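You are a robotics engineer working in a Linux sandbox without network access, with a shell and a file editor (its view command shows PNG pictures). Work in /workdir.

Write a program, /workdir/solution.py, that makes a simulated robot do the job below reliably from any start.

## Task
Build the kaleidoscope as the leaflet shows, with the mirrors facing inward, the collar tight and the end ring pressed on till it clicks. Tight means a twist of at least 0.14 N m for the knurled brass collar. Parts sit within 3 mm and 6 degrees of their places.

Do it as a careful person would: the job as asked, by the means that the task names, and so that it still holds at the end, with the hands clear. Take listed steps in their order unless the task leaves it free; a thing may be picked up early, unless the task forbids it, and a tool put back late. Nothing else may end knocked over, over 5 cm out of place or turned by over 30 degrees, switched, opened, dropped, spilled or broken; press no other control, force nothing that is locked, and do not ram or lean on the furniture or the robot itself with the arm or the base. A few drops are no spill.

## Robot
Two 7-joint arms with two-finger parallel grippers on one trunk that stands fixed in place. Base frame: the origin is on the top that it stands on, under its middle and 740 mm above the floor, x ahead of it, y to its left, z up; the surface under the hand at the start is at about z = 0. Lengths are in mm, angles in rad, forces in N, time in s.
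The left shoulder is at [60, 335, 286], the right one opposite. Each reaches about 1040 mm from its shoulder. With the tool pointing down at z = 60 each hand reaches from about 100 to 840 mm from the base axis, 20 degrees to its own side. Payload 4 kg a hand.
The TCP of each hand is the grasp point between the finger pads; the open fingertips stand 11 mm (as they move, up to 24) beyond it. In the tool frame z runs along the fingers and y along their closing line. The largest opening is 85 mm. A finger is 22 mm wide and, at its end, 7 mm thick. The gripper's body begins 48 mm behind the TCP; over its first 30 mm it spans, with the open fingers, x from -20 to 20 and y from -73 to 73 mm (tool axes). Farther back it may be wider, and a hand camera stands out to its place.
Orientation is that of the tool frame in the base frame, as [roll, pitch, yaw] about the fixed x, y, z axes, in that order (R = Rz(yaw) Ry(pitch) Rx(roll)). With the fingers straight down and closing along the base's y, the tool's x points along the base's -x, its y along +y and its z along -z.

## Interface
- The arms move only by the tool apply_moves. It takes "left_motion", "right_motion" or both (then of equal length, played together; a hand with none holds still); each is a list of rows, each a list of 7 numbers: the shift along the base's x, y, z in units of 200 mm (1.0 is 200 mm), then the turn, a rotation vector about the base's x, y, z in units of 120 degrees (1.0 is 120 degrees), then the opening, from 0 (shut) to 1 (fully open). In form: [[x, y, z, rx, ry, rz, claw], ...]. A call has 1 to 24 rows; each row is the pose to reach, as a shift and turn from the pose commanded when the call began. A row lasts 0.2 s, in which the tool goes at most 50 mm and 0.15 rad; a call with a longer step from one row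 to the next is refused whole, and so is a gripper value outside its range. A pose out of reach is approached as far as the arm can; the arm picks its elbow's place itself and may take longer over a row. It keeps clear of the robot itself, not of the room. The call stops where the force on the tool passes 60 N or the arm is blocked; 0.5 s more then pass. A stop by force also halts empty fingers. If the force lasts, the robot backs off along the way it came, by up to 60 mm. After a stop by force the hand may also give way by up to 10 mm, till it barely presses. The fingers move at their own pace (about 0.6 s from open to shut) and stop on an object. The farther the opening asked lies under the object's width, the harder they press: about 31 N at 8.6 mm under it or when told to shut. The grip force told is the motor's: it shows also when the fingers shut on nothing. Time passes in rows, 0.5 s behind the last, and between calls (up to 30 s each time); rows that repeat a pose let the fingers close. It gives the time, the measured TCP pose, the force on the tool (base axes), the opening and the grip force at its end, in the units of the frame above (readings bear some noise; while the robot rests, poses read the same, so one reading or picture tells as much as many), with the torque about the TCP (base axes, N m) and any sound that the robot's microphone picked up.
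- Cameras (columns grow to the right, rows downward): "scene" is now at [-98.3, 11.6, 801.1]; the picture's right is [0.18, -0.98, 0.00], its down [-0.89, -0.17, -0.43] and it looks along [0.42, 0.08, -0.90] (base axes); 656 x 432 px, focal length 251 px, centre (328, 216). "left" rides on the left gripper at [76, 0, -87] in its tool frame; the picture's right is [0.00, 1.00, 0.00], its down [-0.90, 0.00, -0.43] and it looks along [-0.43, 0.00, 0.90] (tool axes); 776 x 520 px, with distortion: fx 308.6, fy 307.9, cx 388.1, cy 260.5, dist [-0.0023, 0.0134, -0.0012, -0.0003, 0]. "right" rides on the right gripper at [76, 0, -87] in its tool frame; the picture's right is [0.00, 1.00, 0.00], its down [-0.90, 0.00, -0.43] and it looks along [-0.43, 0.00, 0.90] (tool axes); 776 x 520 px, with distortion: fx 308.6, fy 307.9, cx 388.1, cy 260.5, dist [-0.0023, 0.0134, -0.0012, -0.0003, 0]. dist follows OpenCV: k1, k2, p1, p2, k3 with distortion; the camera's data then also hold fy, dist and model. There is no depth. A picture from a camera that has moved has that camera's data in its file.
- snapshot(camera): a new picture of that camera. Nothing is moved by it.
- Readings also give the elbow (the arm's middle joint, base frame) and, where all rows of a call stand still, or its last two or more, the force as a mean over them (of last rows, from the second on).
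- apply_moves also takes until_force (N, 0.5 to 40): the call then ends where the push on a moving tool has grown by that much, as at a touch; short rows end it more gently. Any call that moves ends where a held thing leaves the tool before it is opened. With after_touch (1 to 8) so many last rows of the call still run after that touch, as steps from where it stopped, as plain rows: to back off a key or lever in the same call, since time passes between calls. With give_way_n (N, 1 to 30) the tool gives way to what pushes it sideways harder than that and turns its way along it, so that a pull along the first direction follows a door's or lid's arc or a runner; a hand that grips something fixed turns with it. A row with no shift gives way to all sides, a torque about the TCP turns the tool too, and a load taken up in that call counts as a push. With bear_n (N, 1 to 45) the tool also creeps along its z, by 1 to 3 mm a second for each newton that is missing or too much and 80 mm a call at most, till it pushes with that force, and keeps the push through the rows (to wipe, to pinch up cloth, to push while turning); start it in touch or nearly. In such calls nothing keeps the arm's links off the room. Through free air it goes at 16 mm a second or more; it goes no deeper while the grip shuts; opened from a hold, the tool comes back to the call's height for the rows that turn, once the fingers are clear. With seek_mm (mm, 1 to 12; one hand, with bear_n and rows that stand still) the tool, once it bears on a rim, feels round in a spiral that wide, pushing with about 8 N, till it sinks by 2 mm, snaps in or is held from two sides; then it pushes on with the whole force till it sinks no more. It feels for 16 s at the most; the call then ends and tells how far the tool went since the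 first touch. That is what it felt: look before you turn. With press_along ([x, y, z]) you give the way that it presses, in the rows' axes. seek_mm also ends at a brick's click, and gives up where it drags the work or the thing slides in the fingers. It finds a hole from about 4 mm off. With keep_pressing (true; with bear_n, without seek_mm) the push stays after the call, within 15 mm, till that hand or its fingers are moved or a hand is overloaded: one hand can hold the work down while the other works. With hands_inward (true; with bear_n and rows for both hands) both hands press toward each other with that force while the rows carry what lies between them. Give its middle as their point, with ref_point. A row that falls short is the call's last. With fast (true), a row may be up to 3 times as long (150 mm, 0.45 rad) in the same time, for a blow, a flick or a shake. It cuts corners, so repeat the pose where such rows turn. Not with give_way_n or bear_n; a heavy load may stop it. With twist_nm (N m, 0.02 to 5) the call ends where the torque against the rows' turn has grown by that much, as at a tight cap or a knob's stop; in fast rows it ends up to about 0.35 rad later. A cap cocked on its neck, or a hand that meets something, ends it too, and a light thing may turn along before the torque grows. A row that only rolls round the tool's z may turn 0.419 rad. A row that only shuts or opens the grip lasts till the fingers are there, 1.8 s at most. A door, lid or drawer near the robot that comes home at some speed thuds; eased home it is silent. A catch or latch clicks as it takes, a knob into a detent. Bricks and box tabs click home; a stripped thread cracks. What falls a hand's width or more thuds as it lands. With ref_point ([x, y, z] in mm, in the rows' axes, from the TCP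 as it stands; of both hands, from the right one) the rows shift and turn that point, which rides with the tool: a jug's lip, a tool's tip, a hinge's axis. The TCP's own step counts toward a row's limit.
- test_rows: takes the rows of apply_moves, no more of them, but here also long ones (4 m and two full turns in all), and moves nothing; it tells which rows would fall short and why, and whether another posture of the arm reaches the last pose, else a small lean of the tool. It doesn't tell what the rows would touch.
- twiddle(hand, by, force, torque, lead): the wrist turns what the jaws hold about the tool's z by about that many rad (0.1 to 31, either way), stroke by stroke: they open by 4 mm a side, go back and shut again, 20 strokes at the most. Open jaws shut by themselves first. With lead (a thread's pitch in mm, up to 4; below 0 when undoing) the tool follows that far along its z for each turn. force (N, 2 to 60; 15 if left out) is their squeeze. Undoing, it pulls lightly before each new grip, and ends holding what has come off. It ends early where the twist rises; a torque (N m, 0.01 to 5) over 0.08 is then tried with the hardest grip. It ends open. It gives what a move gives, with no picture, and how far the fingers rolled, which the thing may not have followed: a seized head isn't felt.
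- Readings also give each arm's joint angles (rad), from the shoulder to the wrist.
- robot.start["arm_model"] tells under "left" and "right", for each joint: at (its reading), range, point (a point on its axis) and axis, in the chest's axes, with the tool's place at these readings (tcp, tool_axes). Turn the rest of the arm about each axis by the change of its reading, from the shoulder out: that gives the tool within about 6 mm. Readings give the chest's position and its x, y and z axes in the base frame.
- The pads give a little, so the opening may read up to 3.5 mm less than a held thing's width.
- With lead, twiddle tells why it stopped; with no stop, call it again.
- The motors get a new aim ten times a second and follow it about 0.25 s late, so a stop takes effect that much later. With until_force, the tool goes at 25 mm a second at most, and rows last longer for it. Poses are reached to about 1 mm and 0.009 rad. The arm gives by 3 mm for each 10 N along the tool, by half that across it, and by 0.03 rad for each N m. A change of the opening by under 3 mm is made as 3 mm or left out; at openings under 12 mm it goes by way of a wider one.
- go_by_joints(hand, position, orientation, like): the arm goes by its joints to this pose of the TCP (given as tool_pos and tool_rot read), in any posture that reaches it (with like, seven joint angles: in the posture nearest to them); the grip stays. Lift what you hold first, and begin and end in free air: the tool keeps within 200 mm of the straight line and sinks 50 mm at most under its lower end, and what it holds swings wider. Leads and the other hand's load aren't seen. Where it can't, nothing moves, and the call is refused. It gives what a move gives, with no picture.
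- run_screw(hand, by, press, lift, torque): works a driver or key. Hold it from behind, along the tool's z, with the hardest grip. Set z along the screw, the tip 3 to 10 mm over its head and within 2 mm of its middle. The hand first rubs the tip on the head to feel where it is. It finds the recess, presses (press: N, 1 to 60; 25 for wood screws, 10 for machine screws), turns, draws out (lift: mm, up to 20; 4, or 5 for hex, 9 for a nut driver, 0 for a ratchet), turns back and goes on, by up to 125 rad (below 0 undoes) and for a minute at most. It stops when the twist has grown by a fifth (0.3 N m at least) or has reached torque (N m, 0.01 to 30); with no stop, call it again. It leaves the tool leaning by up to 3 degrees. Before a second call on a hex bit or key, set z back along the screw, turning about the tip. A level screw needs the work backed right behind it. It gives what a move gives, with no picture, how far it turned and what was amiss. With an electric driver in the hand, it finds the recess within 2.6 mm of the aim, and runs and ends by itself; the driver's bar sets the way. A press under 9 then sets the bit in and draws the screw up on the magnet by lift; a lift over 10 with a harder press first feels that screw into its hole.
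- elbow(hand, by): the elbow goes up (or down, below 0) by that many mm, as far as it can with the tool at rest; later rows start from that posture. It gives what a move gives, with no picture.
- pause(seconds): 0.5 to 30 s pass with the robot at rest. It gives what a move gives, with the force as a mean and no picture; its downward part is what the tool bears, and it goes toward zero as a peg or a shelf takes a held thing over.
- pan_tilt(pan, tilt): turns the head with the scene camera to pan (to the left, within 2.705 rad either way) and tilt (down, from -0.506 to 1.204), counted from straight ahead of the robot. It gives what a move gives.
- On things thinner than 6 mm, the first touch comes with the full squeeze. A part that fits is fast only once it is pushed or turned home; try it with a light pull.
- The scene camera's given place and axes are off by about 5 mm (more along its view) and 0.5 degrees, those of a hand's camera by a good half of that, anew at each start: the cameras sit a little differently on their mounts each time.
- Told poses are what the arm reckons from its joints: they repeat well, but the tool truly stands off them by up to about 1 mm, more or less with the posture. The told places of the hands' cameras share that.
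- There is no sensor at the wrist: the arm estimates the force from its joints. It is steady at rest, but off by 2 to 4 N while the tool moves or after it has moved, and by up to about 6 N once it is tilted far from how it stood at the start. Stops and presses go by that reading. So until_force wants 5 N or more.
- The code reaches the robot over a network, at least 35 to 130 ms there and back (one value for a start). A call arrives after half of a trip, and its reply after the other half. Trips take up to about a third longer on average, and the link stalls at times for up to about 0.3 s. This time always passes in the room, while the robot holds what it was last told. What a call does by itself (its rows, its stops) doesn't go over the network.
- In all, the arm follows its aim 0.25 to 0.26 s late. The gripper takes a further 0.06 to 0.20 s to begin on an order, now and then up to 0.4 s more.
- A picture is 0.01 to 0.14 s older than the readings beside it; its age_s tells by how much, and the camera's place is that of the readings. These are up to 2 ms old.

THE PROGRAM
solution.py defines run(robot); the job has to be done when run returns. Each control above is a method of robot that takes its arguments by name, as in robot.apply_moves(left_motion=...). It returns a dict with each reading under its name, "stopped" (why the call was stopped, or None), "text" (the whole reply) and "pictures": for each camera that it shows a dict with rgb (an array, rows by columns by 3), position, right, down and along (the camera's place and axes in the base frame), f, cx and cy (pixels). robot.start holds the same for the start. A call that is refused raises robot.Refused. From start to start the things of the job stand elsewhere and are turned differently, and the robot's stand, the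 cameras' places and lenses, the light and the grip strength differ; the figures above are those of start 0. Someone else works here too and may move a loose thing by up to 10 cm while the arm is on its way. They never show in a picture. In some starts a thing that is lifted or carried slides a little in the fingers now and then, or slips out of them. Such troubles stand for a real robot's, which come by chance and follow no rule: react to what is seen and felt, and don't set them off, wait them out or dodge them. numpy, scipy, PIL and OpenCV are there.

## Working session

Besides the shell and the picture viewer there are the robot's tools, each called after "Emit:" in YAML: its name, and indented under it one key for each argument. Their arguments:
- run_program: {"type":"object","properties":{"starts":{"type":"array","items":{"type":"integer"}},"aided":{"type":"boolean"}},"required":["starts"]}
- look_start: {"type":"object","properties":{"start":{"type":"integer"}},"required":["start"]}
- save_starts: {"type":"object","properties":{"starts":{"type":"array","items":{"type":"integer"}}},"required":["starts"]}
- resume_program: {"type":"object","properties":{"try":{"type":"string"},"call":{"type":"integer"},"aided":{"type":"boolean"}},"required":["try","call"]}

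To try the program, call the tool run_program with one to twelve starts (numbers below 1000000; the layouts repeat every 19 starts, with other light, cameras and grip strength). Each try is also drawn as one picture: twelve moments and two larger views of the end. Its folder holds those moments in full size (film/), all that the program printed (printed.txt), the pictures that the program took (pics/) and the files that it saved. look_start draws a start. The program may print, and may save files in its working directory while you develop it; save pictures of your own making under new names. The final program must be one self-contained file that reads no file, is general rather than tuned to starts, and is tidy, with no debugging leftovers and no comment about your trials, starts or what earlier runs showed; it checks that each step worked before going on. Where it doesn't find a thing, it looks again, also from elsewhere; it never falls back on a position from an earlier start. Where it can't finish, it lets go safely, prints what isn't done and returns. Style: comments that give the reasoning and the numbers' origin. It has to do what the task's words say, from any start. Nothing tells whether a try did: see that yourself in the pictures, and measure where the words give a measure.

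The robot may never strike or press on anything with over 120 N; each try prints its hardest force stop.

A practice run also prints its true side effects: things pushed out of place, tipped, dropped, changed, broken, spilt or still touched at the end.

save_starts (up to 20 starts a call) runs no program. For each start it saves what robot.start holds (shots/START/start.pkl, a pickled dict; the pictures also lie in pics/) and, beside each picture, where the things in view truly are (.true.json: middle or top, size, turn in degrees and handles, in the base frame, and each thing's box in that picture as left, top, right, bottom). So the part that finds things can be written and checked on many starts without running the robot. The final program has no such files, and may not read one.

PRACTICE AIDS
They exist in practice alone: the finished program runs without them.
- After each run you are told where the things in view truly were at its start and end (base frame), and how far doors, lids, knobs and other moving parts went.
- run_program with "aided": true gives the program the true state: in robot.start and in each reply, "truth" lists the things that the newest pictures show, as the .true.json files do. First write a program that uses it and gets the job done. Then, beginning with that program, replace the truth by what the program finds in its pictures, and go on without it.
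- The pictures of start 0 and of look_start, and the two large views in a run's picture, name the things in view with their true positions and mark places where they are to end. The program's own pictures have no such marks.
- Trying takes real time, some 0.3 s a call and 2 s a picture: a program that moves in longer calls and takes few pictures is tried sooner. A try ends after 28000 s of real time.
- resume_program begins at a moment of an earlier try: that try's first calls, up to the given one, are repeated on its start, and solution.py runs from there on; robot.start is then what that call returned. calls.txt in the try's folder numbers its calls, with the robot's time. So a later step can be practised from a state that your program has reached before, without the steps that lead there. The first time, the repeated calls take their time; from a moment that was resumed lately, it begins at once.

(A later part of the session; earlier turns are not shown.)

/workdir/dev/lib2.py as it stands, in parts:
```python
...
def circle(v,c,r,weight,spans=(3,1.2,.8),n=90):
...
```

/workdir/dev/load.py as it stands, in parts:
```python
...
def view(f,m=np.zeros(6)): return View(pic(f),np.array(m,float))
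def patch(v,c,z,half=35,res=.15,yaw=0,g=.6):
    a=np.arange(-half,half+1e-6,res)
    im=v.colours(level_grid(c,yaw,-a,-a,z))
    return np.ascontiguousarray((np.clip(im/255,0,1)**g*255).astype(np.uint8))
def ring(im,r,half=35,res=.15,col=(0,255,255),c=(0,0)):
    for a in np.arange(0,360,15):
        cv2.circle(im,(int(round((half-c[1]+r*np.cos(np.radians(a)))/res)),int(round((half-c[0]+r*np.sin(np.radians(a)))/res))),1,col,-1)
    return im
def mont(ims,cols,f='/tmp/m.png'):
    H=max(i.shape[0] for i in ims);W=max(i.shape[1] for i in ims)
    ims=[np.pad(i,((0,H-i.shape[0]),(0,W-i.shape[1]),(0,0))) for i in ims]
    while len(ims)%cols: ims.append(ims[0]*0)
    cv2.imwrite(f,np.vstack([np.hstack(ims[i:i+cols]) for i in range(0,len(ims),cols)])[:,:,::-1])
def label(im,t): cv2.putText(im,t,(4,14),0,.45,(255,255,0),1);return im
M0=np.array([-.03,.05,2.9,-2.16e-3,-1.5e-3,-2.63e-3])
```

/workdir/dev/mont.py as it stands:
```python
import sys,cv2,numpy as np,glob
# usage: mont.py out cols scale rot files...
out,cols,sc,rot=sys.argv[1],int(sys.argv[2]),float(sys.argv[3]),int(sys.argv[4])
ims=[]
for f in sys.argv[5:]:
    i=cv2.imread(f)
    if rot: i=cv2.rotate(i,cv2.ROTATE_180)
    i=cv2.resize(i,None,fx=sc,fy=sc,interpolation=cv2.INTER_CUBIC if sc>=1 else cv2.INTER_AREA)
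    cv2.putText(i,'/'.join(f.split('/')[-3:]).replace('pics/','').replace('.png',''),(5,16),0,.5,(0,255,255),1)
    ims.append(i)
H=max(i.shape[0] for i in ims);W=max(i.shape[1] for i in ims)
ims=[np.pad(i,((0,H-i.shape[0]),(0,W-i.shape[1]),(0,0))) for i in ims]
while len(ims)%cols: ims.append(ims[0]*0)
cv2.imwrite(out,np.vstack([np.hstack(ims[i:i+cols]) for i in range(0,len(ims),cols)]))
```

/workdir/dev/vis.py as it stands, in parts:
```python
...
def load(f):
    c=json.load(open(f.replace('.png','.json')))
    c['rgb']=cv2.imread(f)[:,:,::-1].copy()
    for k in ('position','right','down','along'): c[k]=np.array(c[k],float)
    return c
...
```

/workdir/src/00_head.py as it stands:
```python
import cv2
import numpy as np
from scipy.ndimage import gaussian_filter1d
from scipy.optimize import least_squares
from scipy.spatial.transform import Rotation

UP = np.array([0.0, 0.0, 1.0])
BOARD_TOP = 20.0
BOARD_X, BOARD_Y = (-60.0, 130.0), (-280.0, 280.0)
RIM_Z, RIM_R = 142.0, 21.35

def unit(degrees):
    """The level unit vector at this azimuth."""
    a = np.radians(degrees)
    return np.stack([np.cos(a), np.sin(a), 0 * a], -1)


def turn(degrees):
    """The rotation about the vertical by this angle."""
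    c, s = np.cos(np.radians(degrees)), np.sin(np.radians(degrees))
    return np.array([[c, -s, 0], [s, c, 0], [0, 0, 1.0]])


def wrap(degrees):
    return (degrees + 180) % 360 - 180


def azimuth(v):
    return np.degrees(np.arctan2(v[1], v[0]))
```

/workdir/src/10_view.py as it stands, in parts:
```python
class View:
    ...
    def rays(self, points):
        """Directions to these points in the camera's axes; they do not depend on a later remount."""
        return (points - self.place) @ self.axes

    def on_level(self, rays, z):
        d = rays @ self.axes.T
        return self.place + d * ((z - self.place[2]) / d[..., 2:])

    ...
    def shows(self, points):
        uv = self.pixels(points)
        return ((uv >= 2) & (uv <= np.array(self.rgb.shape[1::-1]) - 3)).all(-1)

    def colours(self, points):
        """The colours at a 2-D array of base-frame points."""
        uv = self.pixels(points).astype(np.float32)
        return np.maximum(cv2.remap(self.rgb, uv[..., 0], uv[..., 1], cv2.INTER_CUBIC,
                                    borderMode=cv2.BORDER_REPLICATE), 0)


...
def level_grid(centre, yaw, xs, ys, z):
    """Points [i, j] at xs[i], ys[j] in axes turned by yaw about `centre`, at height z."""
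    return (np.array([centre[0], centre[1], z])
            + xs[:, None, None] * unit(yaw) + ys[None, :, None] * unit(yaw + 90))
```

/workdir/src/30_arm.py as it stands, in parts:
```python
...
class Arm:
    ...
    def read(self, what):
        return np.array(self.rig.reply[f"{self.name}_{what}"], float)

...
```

View /tmp/m.png

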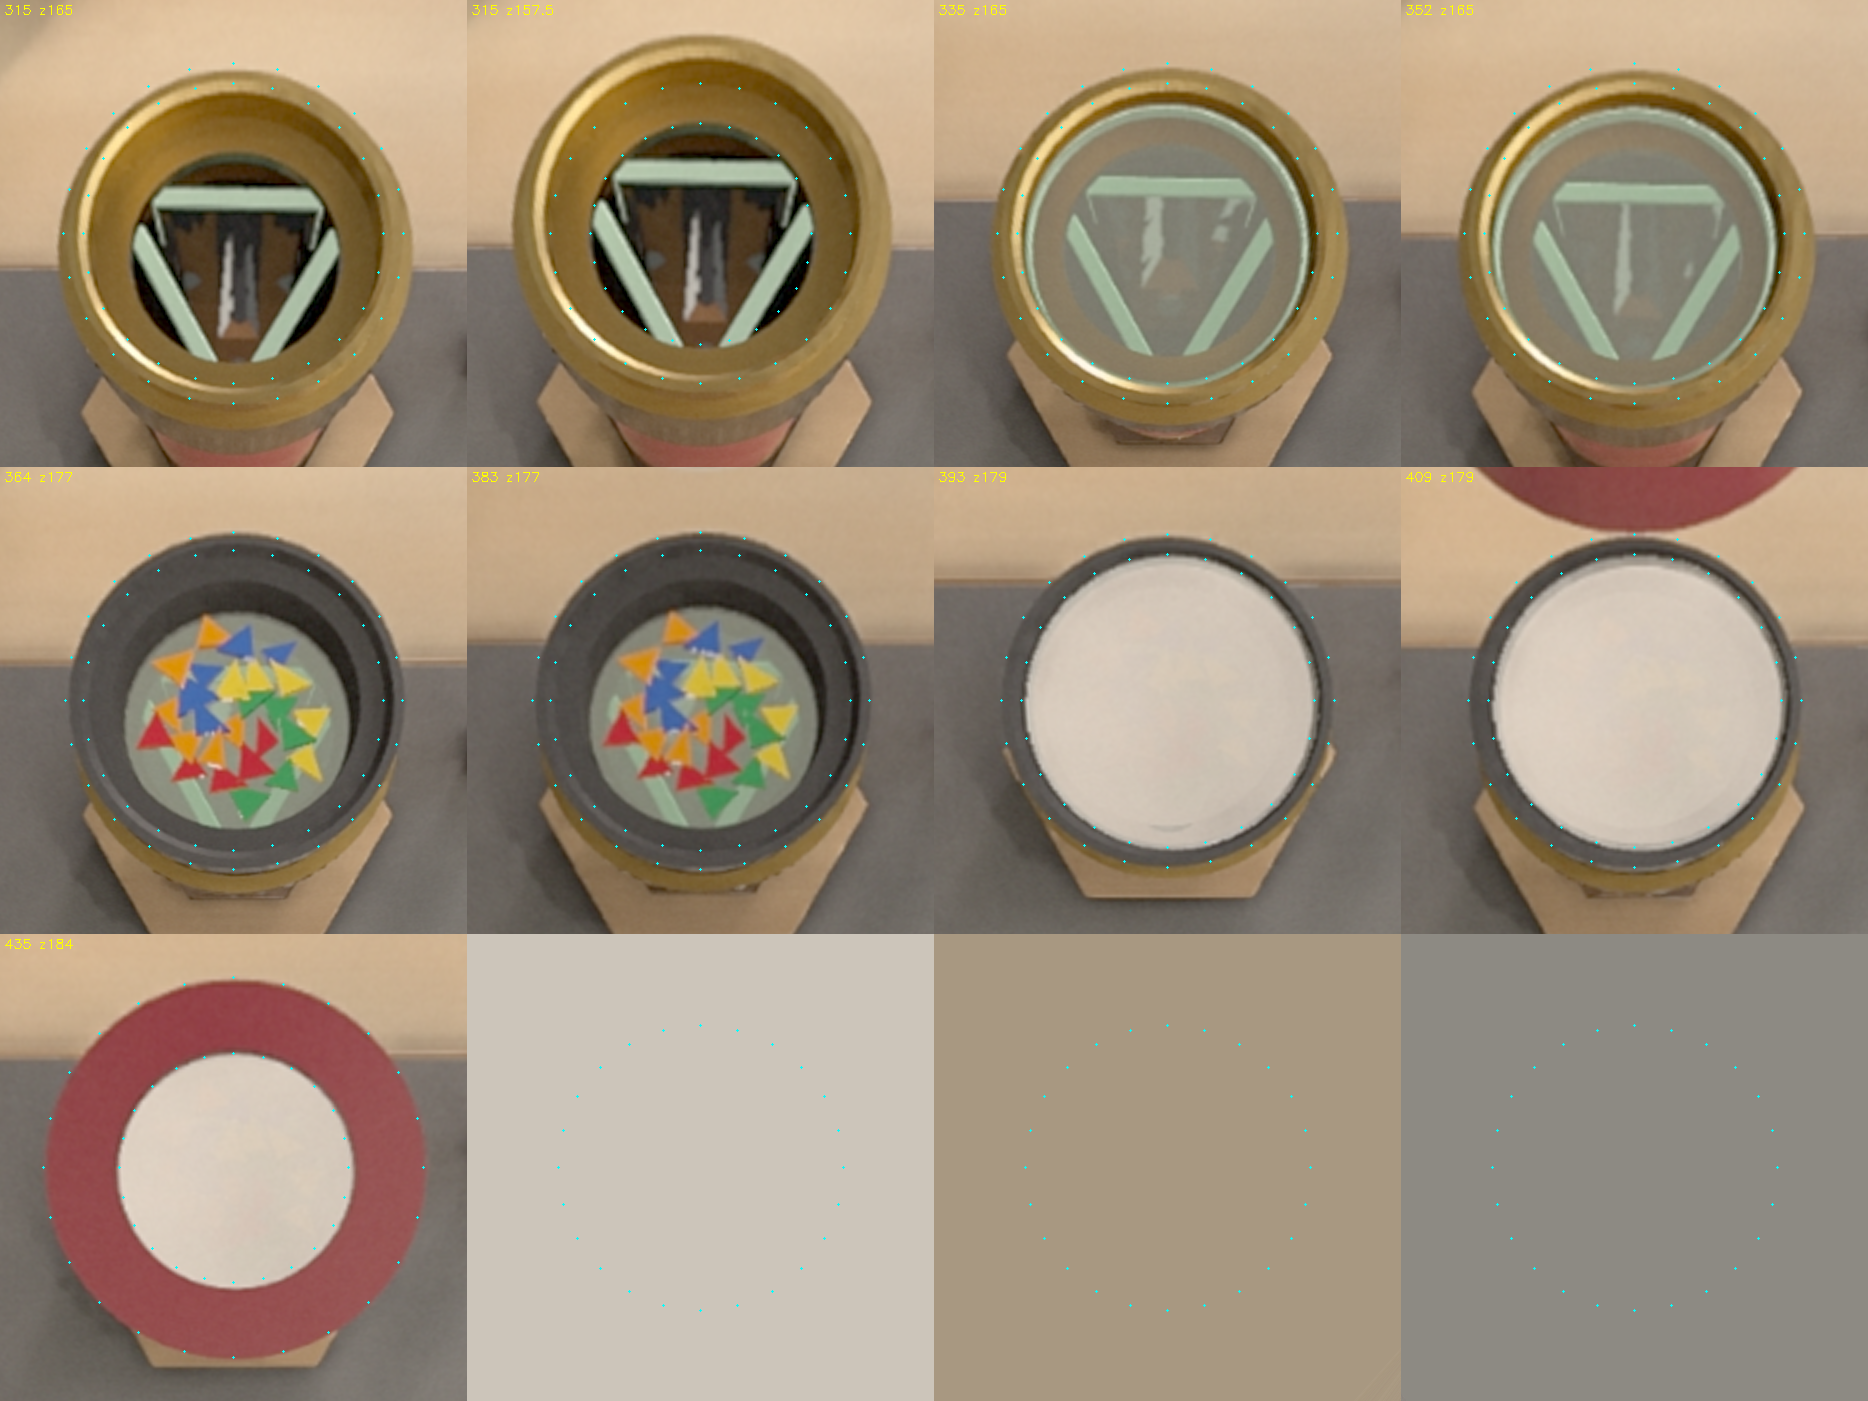

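```bash
cd /workdir; python - <<'E'
exec(open('/workdir/dev/load.py').read())
B=(276.3,219.)
fs=sorted(glob.glob('runs/00[678]_start0/pics/*_left.png'))
ims=[]
for f in fs:
    v=view(f,M0)
    d=v.place-[*B,142]
    if d[2]<200 and np.hypot(*d[:2])<100 and len(ims)<10: ims.append(label(ring(patch(v,B,142,half=28,yaw=-45,g=.35),21.35,half=28),f[5:]+str(d.round())))
mont(ims,5)
E
```

```text
(no output)
```

View /tmp/m.png

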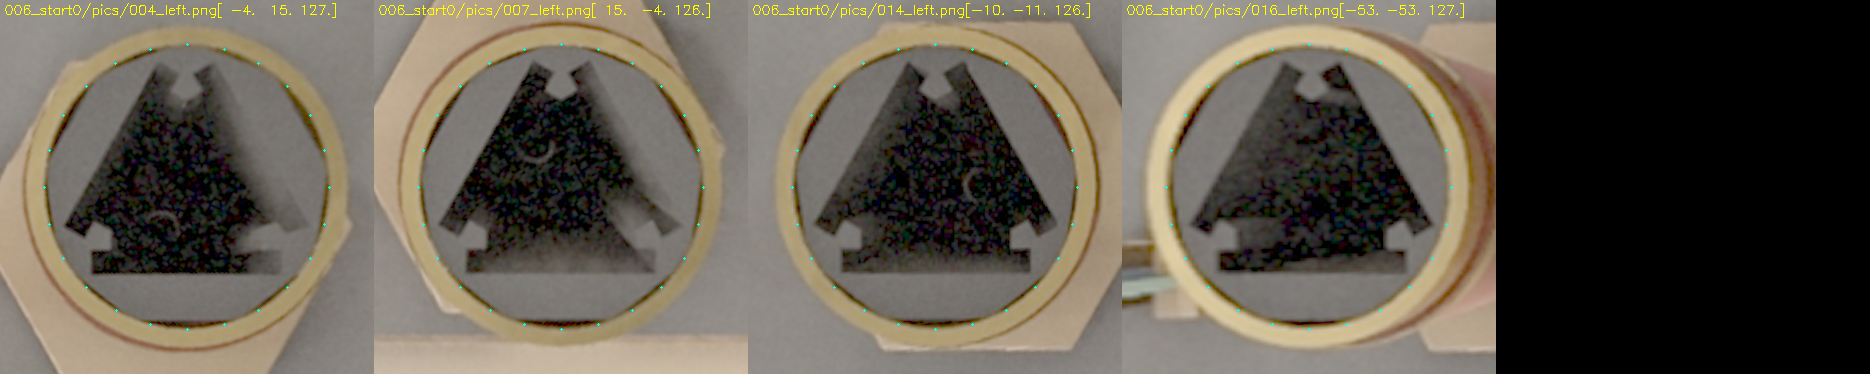

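```bash
cd /workdir; cat > src/50_fit.py <<'E'

class Edge(NamedTuple):
    """A circular edge of a round thing."""
    radius: float
    height: float  # over the thing's bottom
    arc: str = "all"  # or only the "near" or "far" half, where it is the thing's silhouette
    sense: tuple = None  # colour weights that rise outward across it; None: any change of colour


def outline(edges, view, bottom, axis=UP, n=72):
    """For each edge of a thing standing at `bottom`: (points, outward normals, colour sense)."""
    first = np.cross(axis, [1.0, 0, 0])
    first /= np.linalg.norm(first)
    a = np.arange(n)[:, None] * 2 * np.pi / n
    normals = np.cos(a) * first + np.sin(a) * np.cross(axis, first)
    arcs = []
    for edge in edges:
        points = bottom + edge.height * axis + edge.radius * normals
        sight = view.place - points
        facing = (normals * sight).sum(1) / np.linalg.norm(sight, axis=1)
        keep = {"all": facing < 2, "near": facing > 0.03, "far": facing < 0.02}[edge.arc] & view.shows(points)
        if keep.any():
            arcs.append((points[keep], normals[keep], edge.sense))
    return arcs


def contrast(change, sense):
    return np.linalg.norm(change, axis=-1) if sense is None else change @ np.array(sense, np.float32)


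def find_edges(view, points, normals, span, sense):
    """For each point, how far along its normal (within span) the sharpest colour step lies, and its slope."""
    t = np.arange(-span - 0.5, span + 0.501, 0.1)
    profile = view.colours(points[:, None] + normals[:, None] * t[:, None])
    slope = contrast(gaussian_filter1d(profile, 3, axis=1, order=1, mode="nearest") * 10, sense)
    k, i = np.argmax(slope[:, 5:-5], 1) + 5, np.arange(len(points))
    a, b, c = slope[i, k - 1], slope[i, k], slope[i, k + 1]
    peak = (b >= a) & (b >= c)
    return t[k] + 0.1 * np.clip(0.5 * (a - c) / np.minimum(a - 2 * b + c, -1e-6), -1, 1), b * peak


def best_shift(view, arcs, shifts):
    """The shift at which the arcs lie best on colour steps. No single strong step counts for much."""
    total = 0
    for points, normals, sense in arcs:
        at = points[::2] + shifts[:, None]
        step = contrast(view.colours(at + 0.7 * normals[::2]) - view.colours(at - 0.7 * normals[::2]), sense)
        total = total + (step / (np.abs(step) + 20)).sum(1)
    return shifts[np.argmax(total)]


def robust_solve(design, values, weight, scale=0.2):
    """Least squares that lets go of outliers step by step; returns the solution and the residuals."""
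    w = weight
    for s in (2, 1, 0.5, 0.3, scale, scale):
        x = np.linalg.lstsq(design * w[:, None], values * w, rcond=None)[0]
        residual = values - design @ x
        w = weight / np.sqrt(1 + (residual / s) ** 4)
    return x, residual


class Sighting(NamedTuple):
    bottom: np.ndarray  # middle of the thing's bottom
    quality: float  # share of its outline that was found where it belongs
    growth: float  # how much larger its radii look than they are
    rays: np.ndarray  # camera rays to the outline points found


def fit_round(view, edges, guess, search=3.0):
    """Finds an upright round thing at a known height, within `search` mm of the guess."""
    bottom = np.array(guess, float)
    grid = np.arange(-search, search + 0.1, 0.5 if search < 12 else 1.0)
    arcs = outline(edges, view, bottom)
    if not arcs:
        return Sighting(bottom, 0.0, 0.0, np.zeros((0, 3)))
    bottom += best_shift(view, arcs, level_grid((0, 0), 0, grid, grid, 0).reshape(-1, 3))
    for span in (1.2, 0.9):
        arcs = outline(edges, view, bottom) or arcs
        points, normals = (np.vstack([arc[k] for arc in arcs]) for k in (0, 1))
        offset, slope = np.hstack([find_edges(view, p, n, span, sense) for p, n, sense in arcs])
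        weight = np.clip(slope / 10 - 0.3, 0, 1)
        x, residual = robust_solve(np.c_[normals[:, :2], np.ones(len(points))], offset, weight)
        bottom[:2] += x[:2]
    good = (np.abs(residual) < 0.35) & (weight > 0.2)
    return Sighting(bottom, good.mean(), x[2], view.rays(points + normals * offset[:, None])[good])
E
sed -i '1i from typing import NamedTuple\n' src/00_head.py
cat > dev/prof.py <<'E'
exec(open('/workdir/dev/load.py').read())
def W(x,y,z): return np.array([276.33,219,0])+turn(-45)@[x,y,z]
def prof(files,c,edges,name):
    # joint fit of centre, and radius and height of each edge
    vs=[view(f,M0) for f in files]
    x=np.r_[c[:2],[[e.radius,e.height] for e in edges] and np.ravel([[e.radius,e.height] for e in edges])]
    x0=x.copy()
    for span in (1.5,1.,.8):
        obs=[]
        for v in vs:
            for k,e in enumerate(edges):
                for P,N,s in outline([e._replace(radius=x[2+2*k],height=x[3+2*k])],v,np.r_[x[:2],c[2]]):
                    t,g=find_edges(v,P,N,span,s);obs.append((v,k,v.rays(P+N*t[:,None])[g>5],g))
        def res(x,flat=True):
            o=[np.linalg.norm(v.on_level(r,c[2]+x[3+2*k])[:,:2]-x[:2],axis=1)-x[2+2*k] for v,k,r,g in obs]
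            return np.concatenate(o+[(x-x0)[2:]*.1]) if flat else o
        x=least_squares(res,x,loss='cauchy',f_scale=.15).x
    print(name,'centre off',x[:2]-c[:2])
    o=res(x,False)
    for k,e in enumerate(edges):
        print('   ',e.arc,'r %.2f h %.2f'%tuple(x[2+2*k:4+2*k]),['%.2f/%.0f'%((abs(r)<.3).sum()/len(ob[3]),np.median(ob[3])) for r,ob in zip(o,obs) if ob[1]==k])
if __name__=='__main__':
    d='runs/016_start0/pics/%03d_left.png';F=lambda *n:[d%k for k in n]
    BR=(1,.6,-.6)
    prof(F(304,307,312)[:2],W(-20,-115,38),[Edge(22,3,'far',(0,-1,0)),Edge(22,0,'near',(0,-1,0))],'clear')
    prof(F(304,307,339,343),W(-20,-210,20),[Edge(25,16.5,'far',(1,1,1)),Edge(25,5,'near',(1,1,1)),Edge(18.3,13,'near',(-1,-1,-1)),Edge(18.3,2,'far',(-1,-1,-1))],'dish')
    prof(F(368,375,339,349,357),W(70,-115,38),[Edge(22,4,'far',(-1,-1,-1)),Edge(22,0,'near',(-1,-1,-1))],'frost')
    prof(F(397,401,368,375,339,380),W(70,-210,20),[Edge(28.5,24,'far',(-1,1,0)),Edge(28.5,0,'near',(-1,1,0)),Edge(17.6,24,'all',(1,-.5,0))],'ring')
    prof(F(315,),W(0,0,135),[Edge(16.55,22.3,'all',BR),Edge(24.5,30,'far')],'collar on')
    prof(F(335,352,333),W(0,0,157.5),[Edge(22,3,'all',(.5,-1,-.5)),Edge(16.55,0,'all',(1,0,-1))],'clear on')
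    prof(F(364,383,362,380),W(0,0,160.5),[Edge(25,16.5,'far',(1,1,1)),Edge(25,5,'near',(1,.5,-1)),Edge(18.3,13,'near',(-1,-1,-1)),Edge(18.3,2,'far',(-1,-1,-1))],'dish on')
    prof(F(393,409,391,406),W(0,0,175),[Edge(22,4,'all',(-1,-1,-1))],'frost on')
    prof(F(435,433),W(0,0,160),[Edge(17.6,24,'near',(0,-1,-1)),Edge(17.6,20,'far',(0,-1,-1)),Edge(28.5,24,'far',(-1,2,0))],'ring on')
E
python dev/prof.py; ls runs/010_start0/pics runs/015_start0/pics runs/003_start0/pics | grep png | tr '\n' ' '; python dev/mont.py /tmp/m.png 3 0.8 1 runs/010_start0/pics/*_left.png
```

```text
clear centre off [ 0.32 -0.16]
    far r 21.91 h 2.89 ['0.71/55', '0.43/9']
    near r 22.01 h 0.45 ['0.86/62', '1.00/61']
dish centre off [0.11 0.05]
    far r 25.23 h 16.28 ['0.95/61', '0.83/193', '0.79/35', '0.93/185']
    near r 25.27 h 4.85 ['0.06/0', '0.16/2', '0.34/10', '0.34/11']
    near r 18.78 h 14.02 ['0.74/144', '0.66/118', '0.87/175', '0.71/202']
    far r 18.88 h 2.13 ['0.51/108', '0.38/27', '0.80/149', '0.56/144']
frost centre off [-0.09  0.16]
    far r 22.19 h 3.13 ['1.00/405', '1.00/409', '1.00/502', '0.71/325', '1.00/397']
    near r 22.07 h 0.04 ['1.00/344', '1.00/364', '1.00/452', '0.97/262', '1.00/405']
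ring centre off [-0.22  0.07]
    far r 28.72 h 23.23 ['0.98/23', '1.00/20', '0.93/22', '1.00/21', '1.00/38', '0.70/15']
    near r 28.82 h -0.15 ['0.76/7', '0.88/12', '0.60/13', '0.97/14', '0.59/10']
    all r 17.83 h 23.22 ['0.94/34', '1.00/29', '0.99/30', '1.00/29', '0.59/49', '0.43/25']
collar on centre off [-0.02  0.01]
    all r 16.86 h 22.59 ['0.81/81']
    far r 22.21 h 33.81 ['0.62/141']
clear on centre off [-0.12 -0.04]
    all r 22.21 h 2.05 ['0.83/118', '0.79/111', '0.78/62']
    all r 17.03 h -0.44 ['1.00/19', '0.97/15', '0.74/18']
dish on centre off [0.02 0.24]
    far r 25.17 h 16.54 ['0.98/250', '0.92/100', '1.00/284', '0.40/14']
    near r 25.62 h 4.39 ['0.89/43', '1.00/31', '0.86/51', '0.75/44']
    near r 18.88 h 14.49 ['1.00/191', '1.00/165', '0.55/105', '0.58/34']
    far r 18.84 h 2.50 ['0.98/179', '1.00/161', '0.61/129', '0.31/99']
frost on centre off [0.13 0.12]
    all r 21.63 h 4.24 ['0.78/353', '0.60/334', '0.61/223', '0.53/125']
ring on centre off [-0.07  0.04]
    near r 18.03 h 23.38 ['1.00/298']
    far r 18.01 h 20.70 ['1.00/268', '1.00/288']
    far r 28.63 h 23.40 ['1.00/69', '1.00/131']
000_left.png 000_right.png 000_scene.png 004_left.png 009_left.png 014_left.png 019_left.png 024_left.png 029_left.png 033_left.png 038_left.png 043_left.png 048_left.png 053_left.png 058_left.png 063_left.png 068_left.png 204_left.png 210_left.png 212_left.png 219_left.png 222_left.png 224_left.png 226_left.png 232_left.png 235_left.png 237_left.png 303_left.png 306_left.png 310_left.png 313_left.png 318_left.png 321_left.png 325_left.png 328_left.png 332_left.png 335_left.png 
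```

View /tmp/m.png

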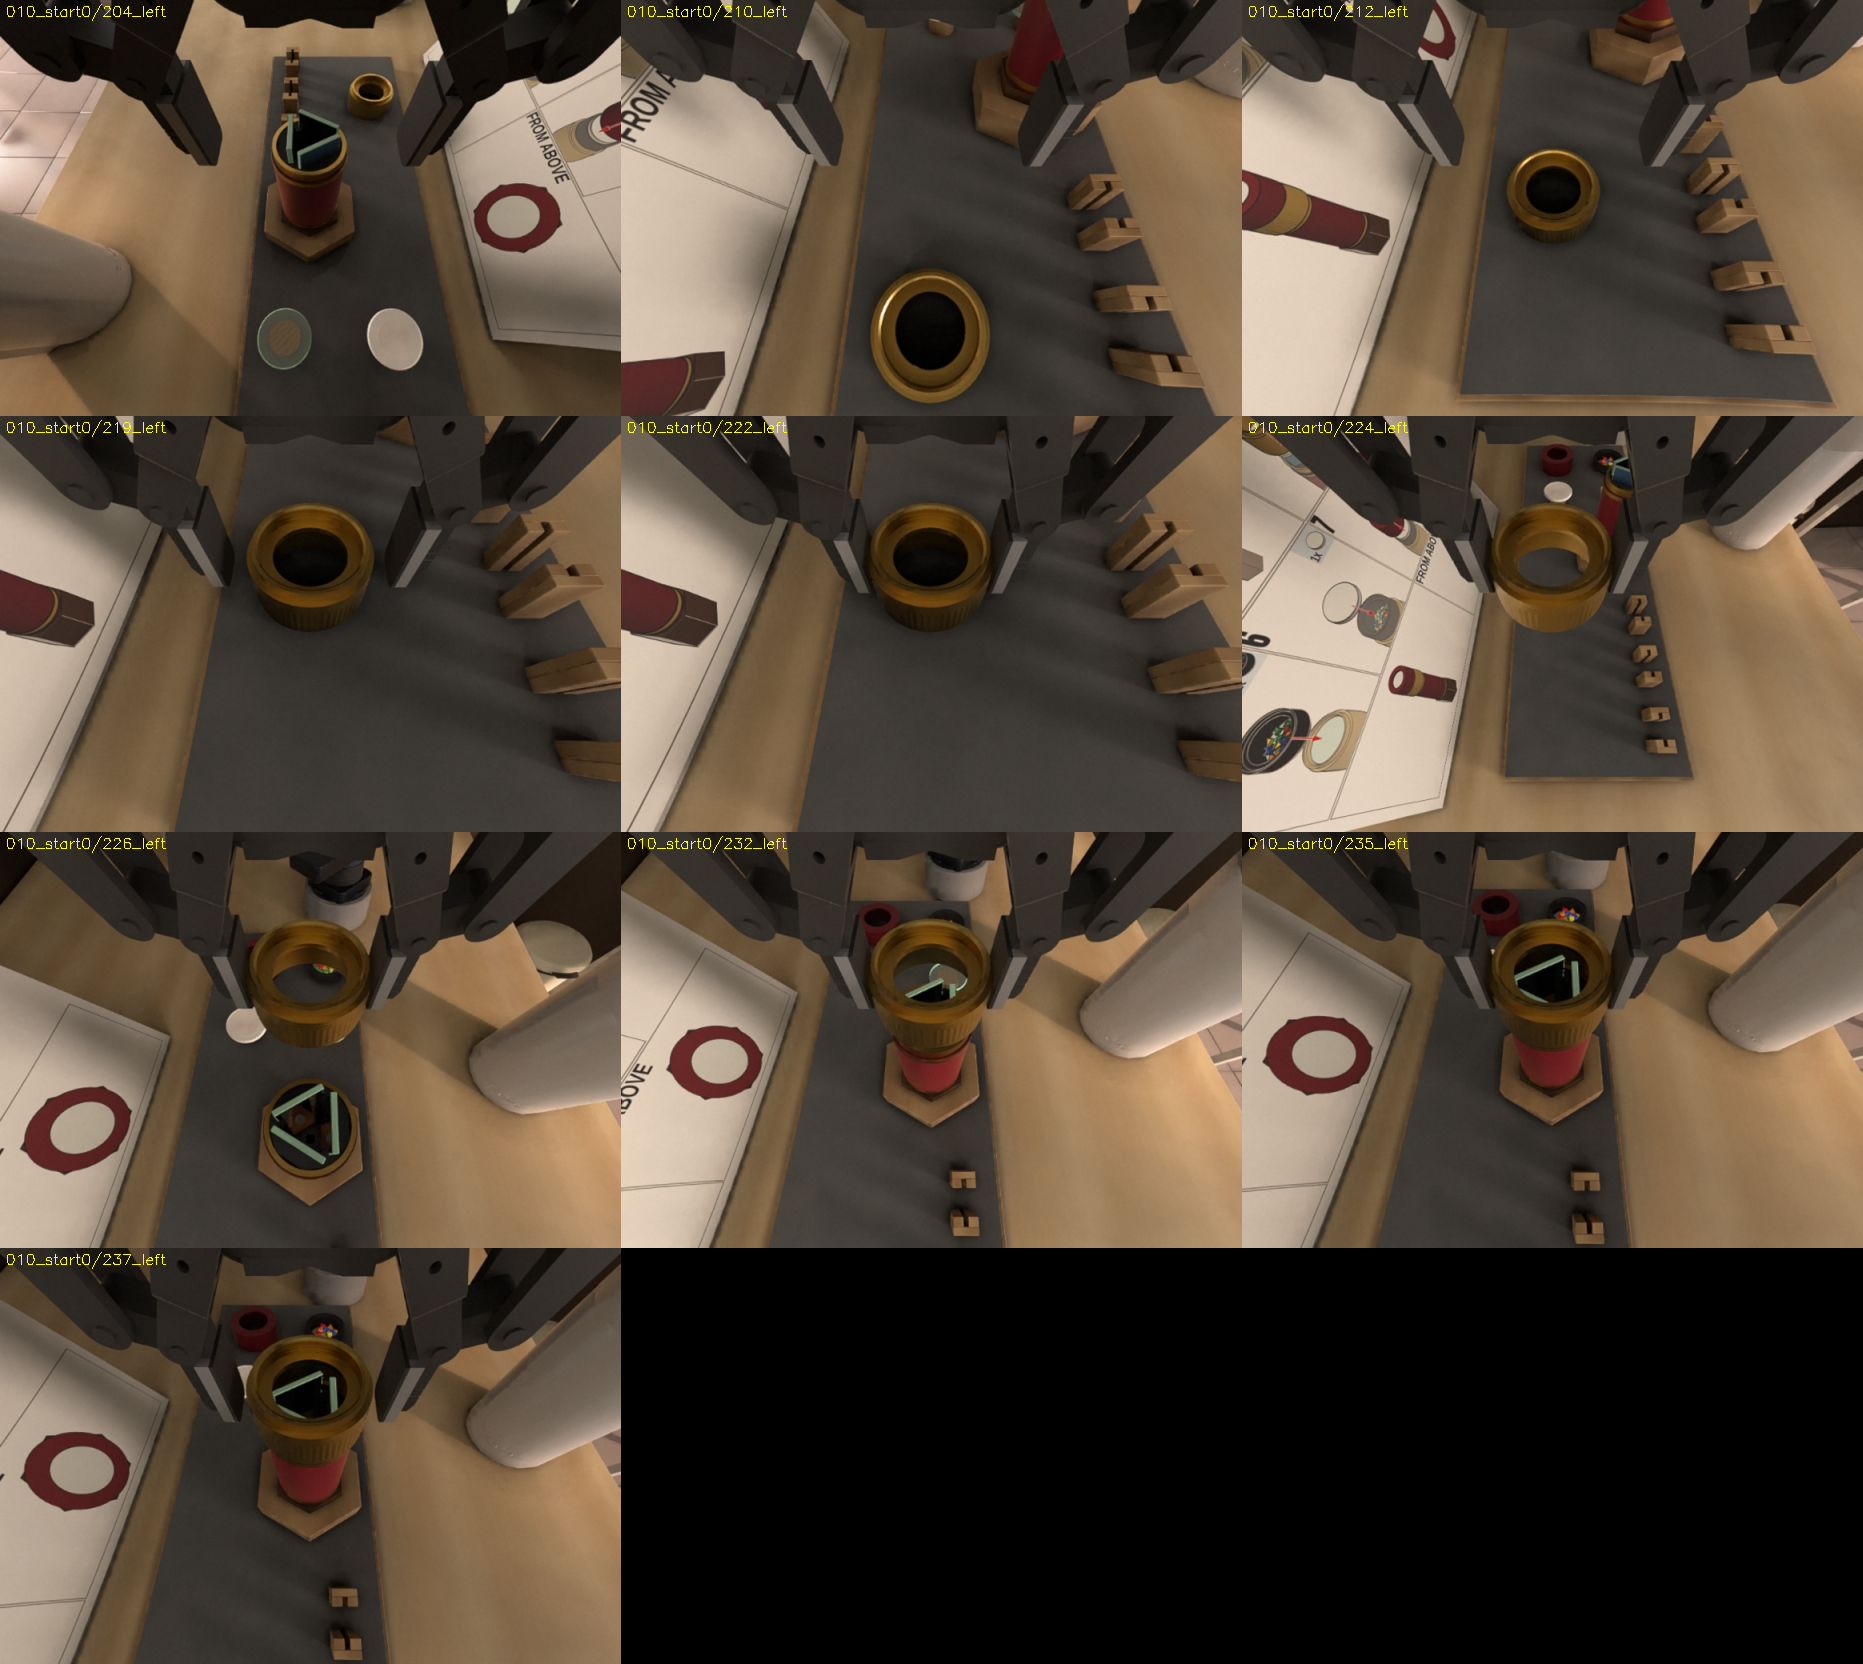

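```bash
cd /workdir; python - <<'E'
__name__='x'
exec(open('/workdir/dev/prof.py').read())
d='runs/010_start0/pics/%03d_left.png';F=lambda *n:[d%k for k in n]
BR=(1,.6,-.6)
prof(F(210,212,219,204),W(80,170,20),[Edge(16.8,22.5,'near',BR),Edge(16.8,21,'far',BR),Edge(25.5,28,'far',(-1,-.3,1.3)),Edge(27.5,0,'near',(-1,-.3,1.3))],'collar')
ims=[]
for n in (210,212,219):
    v=view(d%n,M0)
    im=patch(v,W(80,170,0),42.5,yaw=-135,half=45,res=.2)
    for e in (Edge(16.8,22.5),Edge(25,30),Edge(28,0),Edge(28,20)):
        for P,N,s in outline([e],v,W(80,170,20),n=36):
            q=(v.on_level(v.rays(P),42.5)-W(80,170,0))@turn(-135)
            for x,y,_ in q: cv2.circle(im,(int(round((45-y)/.2)),int(round((45-x)/.2))),1,(0,255,255),-1)
    ims.append(im)
for z in (50,60,70):
    im=patch(view(d%212,M0),W(-25,170,0),z,yaw=-135,half=45,res=.2);ims.append(label(ring(im,14,45,.2),str(z)))
mont(ims,3)
E
```

```text
collar centre off [-0.08 -0.02]
    near r 16.86 h 22.51 ['1.00/66', '1.00/75', '0.21/65']
    far r 16.75 h 22.38 ['1.00/103', '0.95/68', '0.83/71', '0.45/30']
    far r 27.36 h 27.45 ['1.00/53', '0.18/35', '0.47/34', '0.38/28']
    near r 28.14 h 0.92 ['0.72/12', '0.85/13', '0.39/6']
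```

View /tmp/m.png

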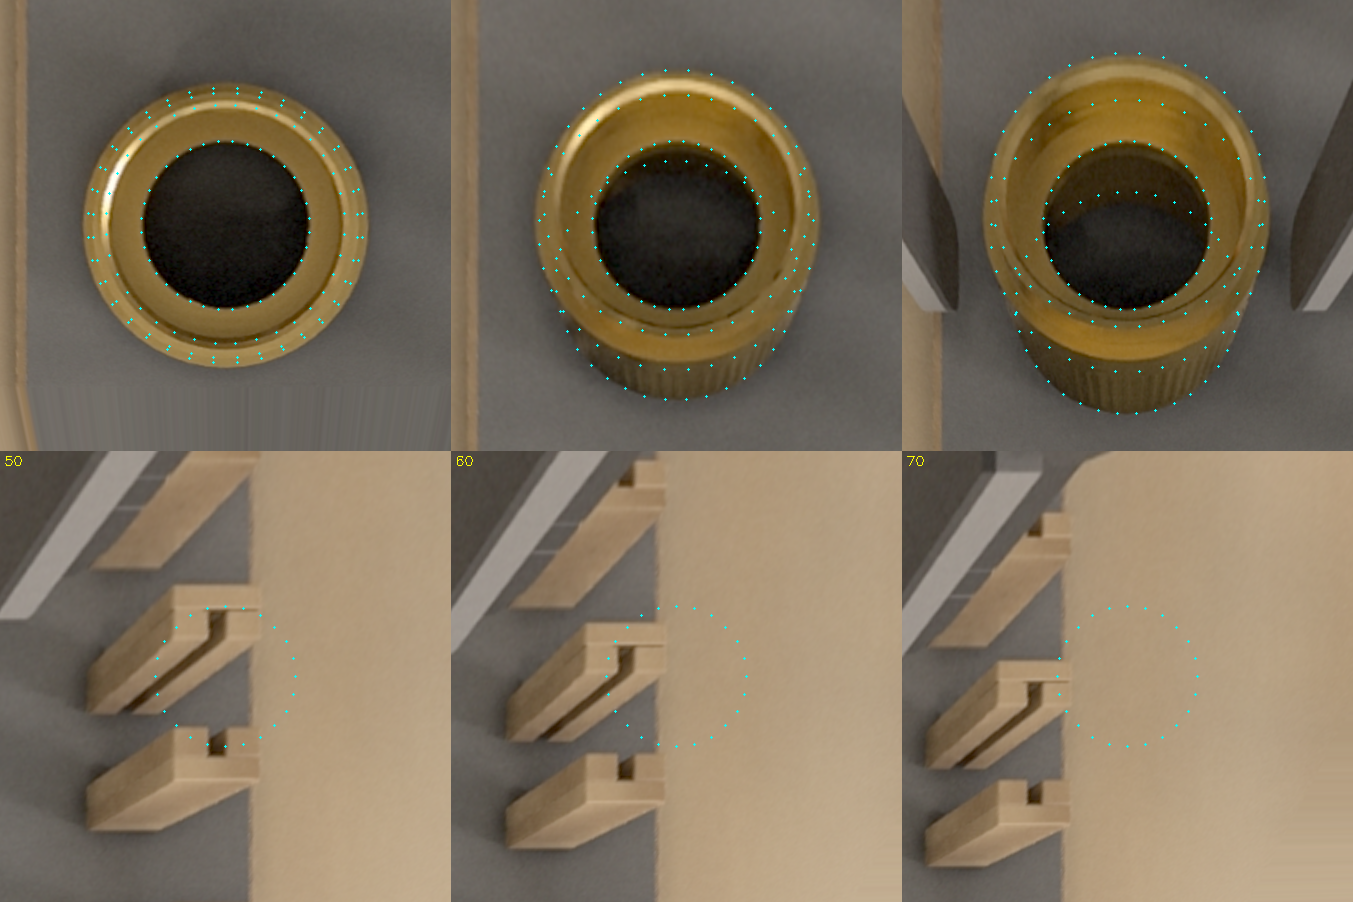

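```bash
cd /workdir; for r in 009 010 011 012 013 014; do echo "== $r"; sed -n '/^def run/,$p' runs/${r}_start0/solution.py | cut -c1-200; done; cut -c1-330 runs/013_start0/printed.txt | tail -14;  cut -c1-330 runs/014_start0/printed.txt | tail -12; tail -12 runs/013_start0/calls.txt
```

```text
== 009
def run(robot):
    A=Arm(robot,'left')
    yaw=-45
    W=lambda x,y,z:B+rz(yaw)@[x,y,z]
    m=np.array([-0.03,0.05,2.9,-2.16e-3,-1.5e-3,-2.63e-3]);C=np.array([276.33,219.,142.13]);r=21.33
    B=np.array([*C[:2],0]);top=C[2]
    for k,(my,beta) in enumerate(((105,300),(170,60),(235,180))):
        A.go([*A.p[:2],max(220,A.p[2])]);A.go(W(-25,my,200),yaw+270,mm=25)
        pz=top-14+tip(3)
        A.go(W(-25,my,pz),yaw+270);A.level(tool(yaw+270));A.settle(W(-25,my,pz),tol=(.5,.4,.6))
        A.step(mm=0,hold=3);A.show('grip')
        zf=A.p[2]-(top-122)
        A.step([0,0,40],n=8);A.go(W(-25,my,290),yaw+270)
        az=yaw+270+beta;e=rz(yaw+beta)@[1,0,0]
        p=C+11.3*e+[0,0,zf+2]
        A.go(p+[0,0,12],az);A.level(tool(az));A.go(p,az)
        def see():
            v=View(A.snap(),m)
            c,rr,ok,_=circle(v,C,r,BRASS)
            f,sl,wd=foot(v,A.p,A.R,zf)
            print('servo',c,'%.2f'%ok,'foot',f,'err tool',A.R.T@(c+11.3*e-A.p-A.R@(f-[14,0,0])))
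            return c,f-[14,0,0]
        c,f=see()
        if k==0:
          for off in ((0,0),(0,.3),(0,-.3),(0,.55),(0,-.55),(.6,0),(-.6,0),(1,0),(-1,0),(0,0),(0,0),(0,0)):
            A.settle(c+11.3*e+[0,0,1.5]+A.R@[*off,0],f)
            z0=A.p[2]
            A.step([0,0,-5],n=10,hold=0,until_force=5);A.show('in %s'%(off,))
            print('     ',A.R.T@(A.p+A.R@f-c-11.3*e))
            ok=not A.last['stopped']
            A.step([0,0,z0-A.p[2]+1]);c,f=see()
          for i in range(8):
            A.settle(c+11.3*e+[0,0,1.5],f);z0=A.p[2]
            A.step([0,0,-5],n=10,hold=0,until_force=5);A.show('in')
            if not A.last['stopped']: break
            A.step([0,0,z0-A.p[2]+1])
          else: return
        elif k==1:
            A.settle(c+11.3*e+[0,0,1.5]+A.R@[.8,.8,0],f,tol=(.4,.4,.6))
            A.step(n=2,hold=0,bear_n=8,seek_mm=2);A.show('seek');A.snap()
            if A.p[2]-zf>top-3: return
        else:
            ex=tool(az)[:,0]
            corner=f+[14,0,0]
            def put(al,ac,z,t,n=3):
                R=tool(az,t);q=c+ex*al+e*(11.3+ac)+[0,0,z]-R@corner
                A.step(q-A.p,Rot.from_matrix(R@A.R.T).as_rotvec(),n=n);A.show('put')
            put(10,-1.2,3,10);put(10,-1.2,-1.9,10);A.snap();put(10,1.1,-1.9,10);put(15,1.1,-1.9,10);A.snap();put(15,1.1,-1.9,5);put(15,.8,-1.9,0);A.snap()
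            A.step([0,0,-5],n=10,hold=0,until_force=5);A.show('in')
            if A.last['stopped']: return
            put(14,0,-8,0)
        A.step([0,0,-(A.p[2]-tip(3)-top-12)],n=20,hold=0,until_force=6);A.show('deep');A.snap()
        A.step(mm=14,hold=2);A.show('open');A.snap()
        A.step([0,0,30]);A.step(mm=60,hold=2);A.snap()
    A.go(W(0,0,185)+rz(A.az)@[60,0,0],A.az,mm=85);A.snap()
    A.go(W(0,0,185)+rz(A.az)@[-30,0,0],A.az,mm=85);A.snap()
== 010
def run(robot):
    A=Arm(robot,'left')
    yaw=-45
    W=lambda x,y,z:B+rz(yaw)@[x,y,z]
    m=np.array([-0.03,0.05,2.9,-2.16e-3,-1.5e-3,-2.63e-3]);C=np.array([276.33,219.,142.13]);r=21.33
    B=np.array([*C[:2],0]);top=C[2]
    az=yaw+270
    A.go(W(0,0,220),az);A.go(W(80,170,220),az)
    A.go(W(80,170,90)+rz(az)@[76,0,0],az,mm=85);v=View(A.snap(),m)
    c,rr,ok,_=circle(v,W(80,170,44),16,BRASS,spans=(5,2,1));print(c,rr,ok,W(80,170,44))
    A.go(W(80,170,90),az);v=View(A.snap(),m)
    for z in (42,44,46): print(circle(v,[*c[:2],z],16,BRASS,spans=(5,2,1))[:3])
    c=W(80,170,0)
    p=c+[0,0,26+tip(56)]
    A.go(p,az,mm=75);A.level(tool(az));A.settle(p,tol=(.4,.5,.6));A.snap()
    A.step(mm=0,hold=2);A.show('grip');A.snap()
    zb=A.p[2]-20
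    A.go([*A.p[:2],220],az);A.snap()
    A.go(W(0,0,top+zb+25)+rz(az)@[60,0,0],az);A.snap()
    A.go(W(0,0,top+zb+16),az);A.level(tool(az));A.settle(W(0,0,top+zb+16),tol=(.3,.3,.6));A.snap()
    A.step([0,0,-34],n=24,hold=0,until_force=5);A.show('down');print('bottom',A.p[2]-zb);A.snap()
    A.step(mm=66,hold=2);A.show('open');A.snap()
== 011
def run(robot):
    A=Arm(robot,'left')
    yaw=-45
    W=lambda x,y,z:B+rz(yaw)@[x,y,z]
    m=np.array([-0.03,0.05,2.9,-2.16e-3,-1.5e-3,-2.63e-3]);C=np.array([276.33,219.,142.13]);r=21.33
    B=np.array([*C[:2],0]);top=C[2]
    for st in range(5):
        A.go(W(0,0,A.p[2]),yaw+330,mm=68);A.level(tool(yaw+330));A.settle(W(0,0,A.p[2]),tol=(.4,.4,1))
        A.step(mm=0,hold=1);A.show('grip')
        for i in range(8):
            A.step(w=[0,0,-np.radians(30)],n=4,hold=0,bear_n=4,twist_nm=.25);A.show('turn')
            if A.last['stopped']: break
        stop=A.last['stopped']
        A.last=robot.pause(seconds=1);A.show('pause')
        A.step(mm=68,hold=1);A.show('open')
        if stop: break
    A.snap()
== 012
def run(robot):
    A=Arm(robot,'left')
    yaw=-45
    W=lambda x,y,z:B+rz(yaw)@[x,y,z]
    B=np.array([276.33,219.,0])
    A.go(W(0,0,A.p[2]),yaw+270,mm=68);A.level(tool(yaw+270));A.settle(W(0,0,A.p[2]),tol=(.4,.4,1))
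    A.step(mm=0,hold=1);A.snap();a0=A.az
    for i in range(30):
        A.step(w=[0,0,-np.radians(1.5)],n=1,hold=2)
        print('%.1f %.2f %.1f |'%((a0-A.az+180)%360-180,A.last['left_moment'][2],A.F[2]),end=' ')
        if 'crack' in A.last['text'] or 'sound' in A.last['text']: A.show('SOUND')
    A.show('end');A.snap()
    A.step(mm=68,hold=1);A.show('open');A.snap()
== 013
def run(robot):
    A=Arm(robot,'left')
    for i in range(2):
        A.last=robot.twiddle(hand='left',by=16 if i==0 else 1,force=20,torque=.22,lead=1.5);A.show('tw',1)
        print({k:v for k,v in A.last.items() if not k.startswith(('left_','right_','text','chest'))})
        A.snap()
    A.claw=68/85
    A.step(mm=0,hold=1);a0=A.az
    for i in range(8):
        A.step(w=[0,0,-np.radians(1.)],n=1,hold=2)
        print('%.1f %.2f %.1f |'%((a0-A.az+180)%360-180,A.last['left_moment'][2],A.F[2]),end=' ')
    A.step(mm=68,hold=1);A.show('open')
== 014
def run(robot):
    A=Arm(robot,'left')
    for i in range(3):
        A.last=robot.twiddle(hand='left',by=8,force=20,torque=.22,lead=1.5);A.show('tw',1)
        print({k:v for k,v in A.last.items() if not k.startswith(('left_','right_','text','chest'))})
        if A.last['fingers rolled']<7.5: break
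    A.claw=68/85;A.snap()
    A.go(A.p,225,mm=68)
    A.step(mm=0,hold=1);a0=A.az;A.snap()
    for i in range(30):
        A.step(w=[0,0,-np.radians(1.)],n=1,hold=2)
        print('%.1f %.2f |'%((a0-A.az+180)%360-180,A.last['left_moment'][2]),end=' ')
        if 'crack' in A.last['text'] or 'sound' in A.last['text']: A.show('SOUND')
    A.snap();A.step(mm=68,hold=1);A.show('open')
tw t 335.4 p [275.9 218.9 160.8] z [ 7.95 10.59] az 28.11 F [0.1, -2.8, 0.9] M [0.58, -0.28, 0.0] w 70.3 0.1 q [-0.497, 0.213, -1.112, 2.313, 0.3, 0.756, 1.824] fingers rolled: 16.005 strokes: 6
{'stopped': None, 'time_s': 335.4, 'head pan, tilt': [0.185, 1.126], 'fingers rolled': 16.005, 'strokes': 6, 'pictures': {}}
tw t 341.9 p [275.8 218.8 160.6] z [ 7.89 10.02] az -29.20 F [1.3, -0.6, 0.6] M [-0.03, -0.08, 0.09] w 70.3 0.1 q [-0.654, 0.424, -1.449, 2.309, 0.581, 0.869, 2.464] fingers rolled: 0.995 strokes: 1
{'stopped': None, 'time_s': 341.9, 'head pan, tilt': [0.185, 1.126], 'fingers rolled': 0.995, 'strokes': 1, 'pictures': {}}
1.0 -0.07 0.4 | 2.0 -0.10 -0.4 | 3.0 -0.06 0.8 | 3.9 0.15 0.7 | 5.0 -0.01 0.7 | 5.9 0.05 1.4 | 7.2 -0.11 0.7 | 8.1 -0.06 1.7 | open t 354.3 p [275.9 218.9 160.6] z [7.99 7.23] az -37.16 F [1.2, -1.3, 1.8] M [0.27, 0.02, -0.09] w 68.3 0.1
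tw t 379.1 p [275.9 218.7 160.3] z [1.68 9.54] az -258.21 F [-0.1, -1.5, 0.5] M [0.34, -0.08, -0.09] w 71.0 0.2 q [-0.387, 0.18, -0.967, 2.311, 0.232, 0.747, 0.62] fingers rolled: 1.658 strokes: 3 stopped: the twist at the wrist rose to the torque asked for
{'stopped': 'the twist at the wrist rose to the torque asked for', 'time_s': 379.1, 'head pan, tilt': [0.185, 1.126], 'fingers rolled': 1.658, 'strokes': 3, 'pictures': {}}
0.5 -0.08 | 1.6 0.06 | 2.4 0.18 | 3.0 0.51 | 4.1 0.34 | 4.8 0.54 | 5.9 0.42 | 7.1 0.49 | 8.3 0.19 | 9.5 0.20 | 10.2 0.22 | 11.5 0.00 | 11.7 0.33 | 12.9 0.56 | 13.6 0.77 | 14.3 0.82 | 15.7 0.70 | 16.3 0.77 | 17.5 0.74 | 18.8 0.48 | 19.7 0.55 | 20.7 0.51 | 21.8 0.60 | 22.9 0.64 | 23.9 0.55 | 25.2 0.34 | 25.9 0.49 | 27.0 0.60 | 27.
205 341.9 s twiddle
206 342.0 s snapshot
207 343.4 s apply_moves
208 344.6 s apply_moves
209 345.9 s apply_moves
210 347.1 s apply_moves
211 348.3 s apply_moves
212 349.5 s apply_moves
213 350.7 s apply_moves
214 351.9 s apply_moves
215 353.1 s apply_moves
216 354.3 s apply_moves
```

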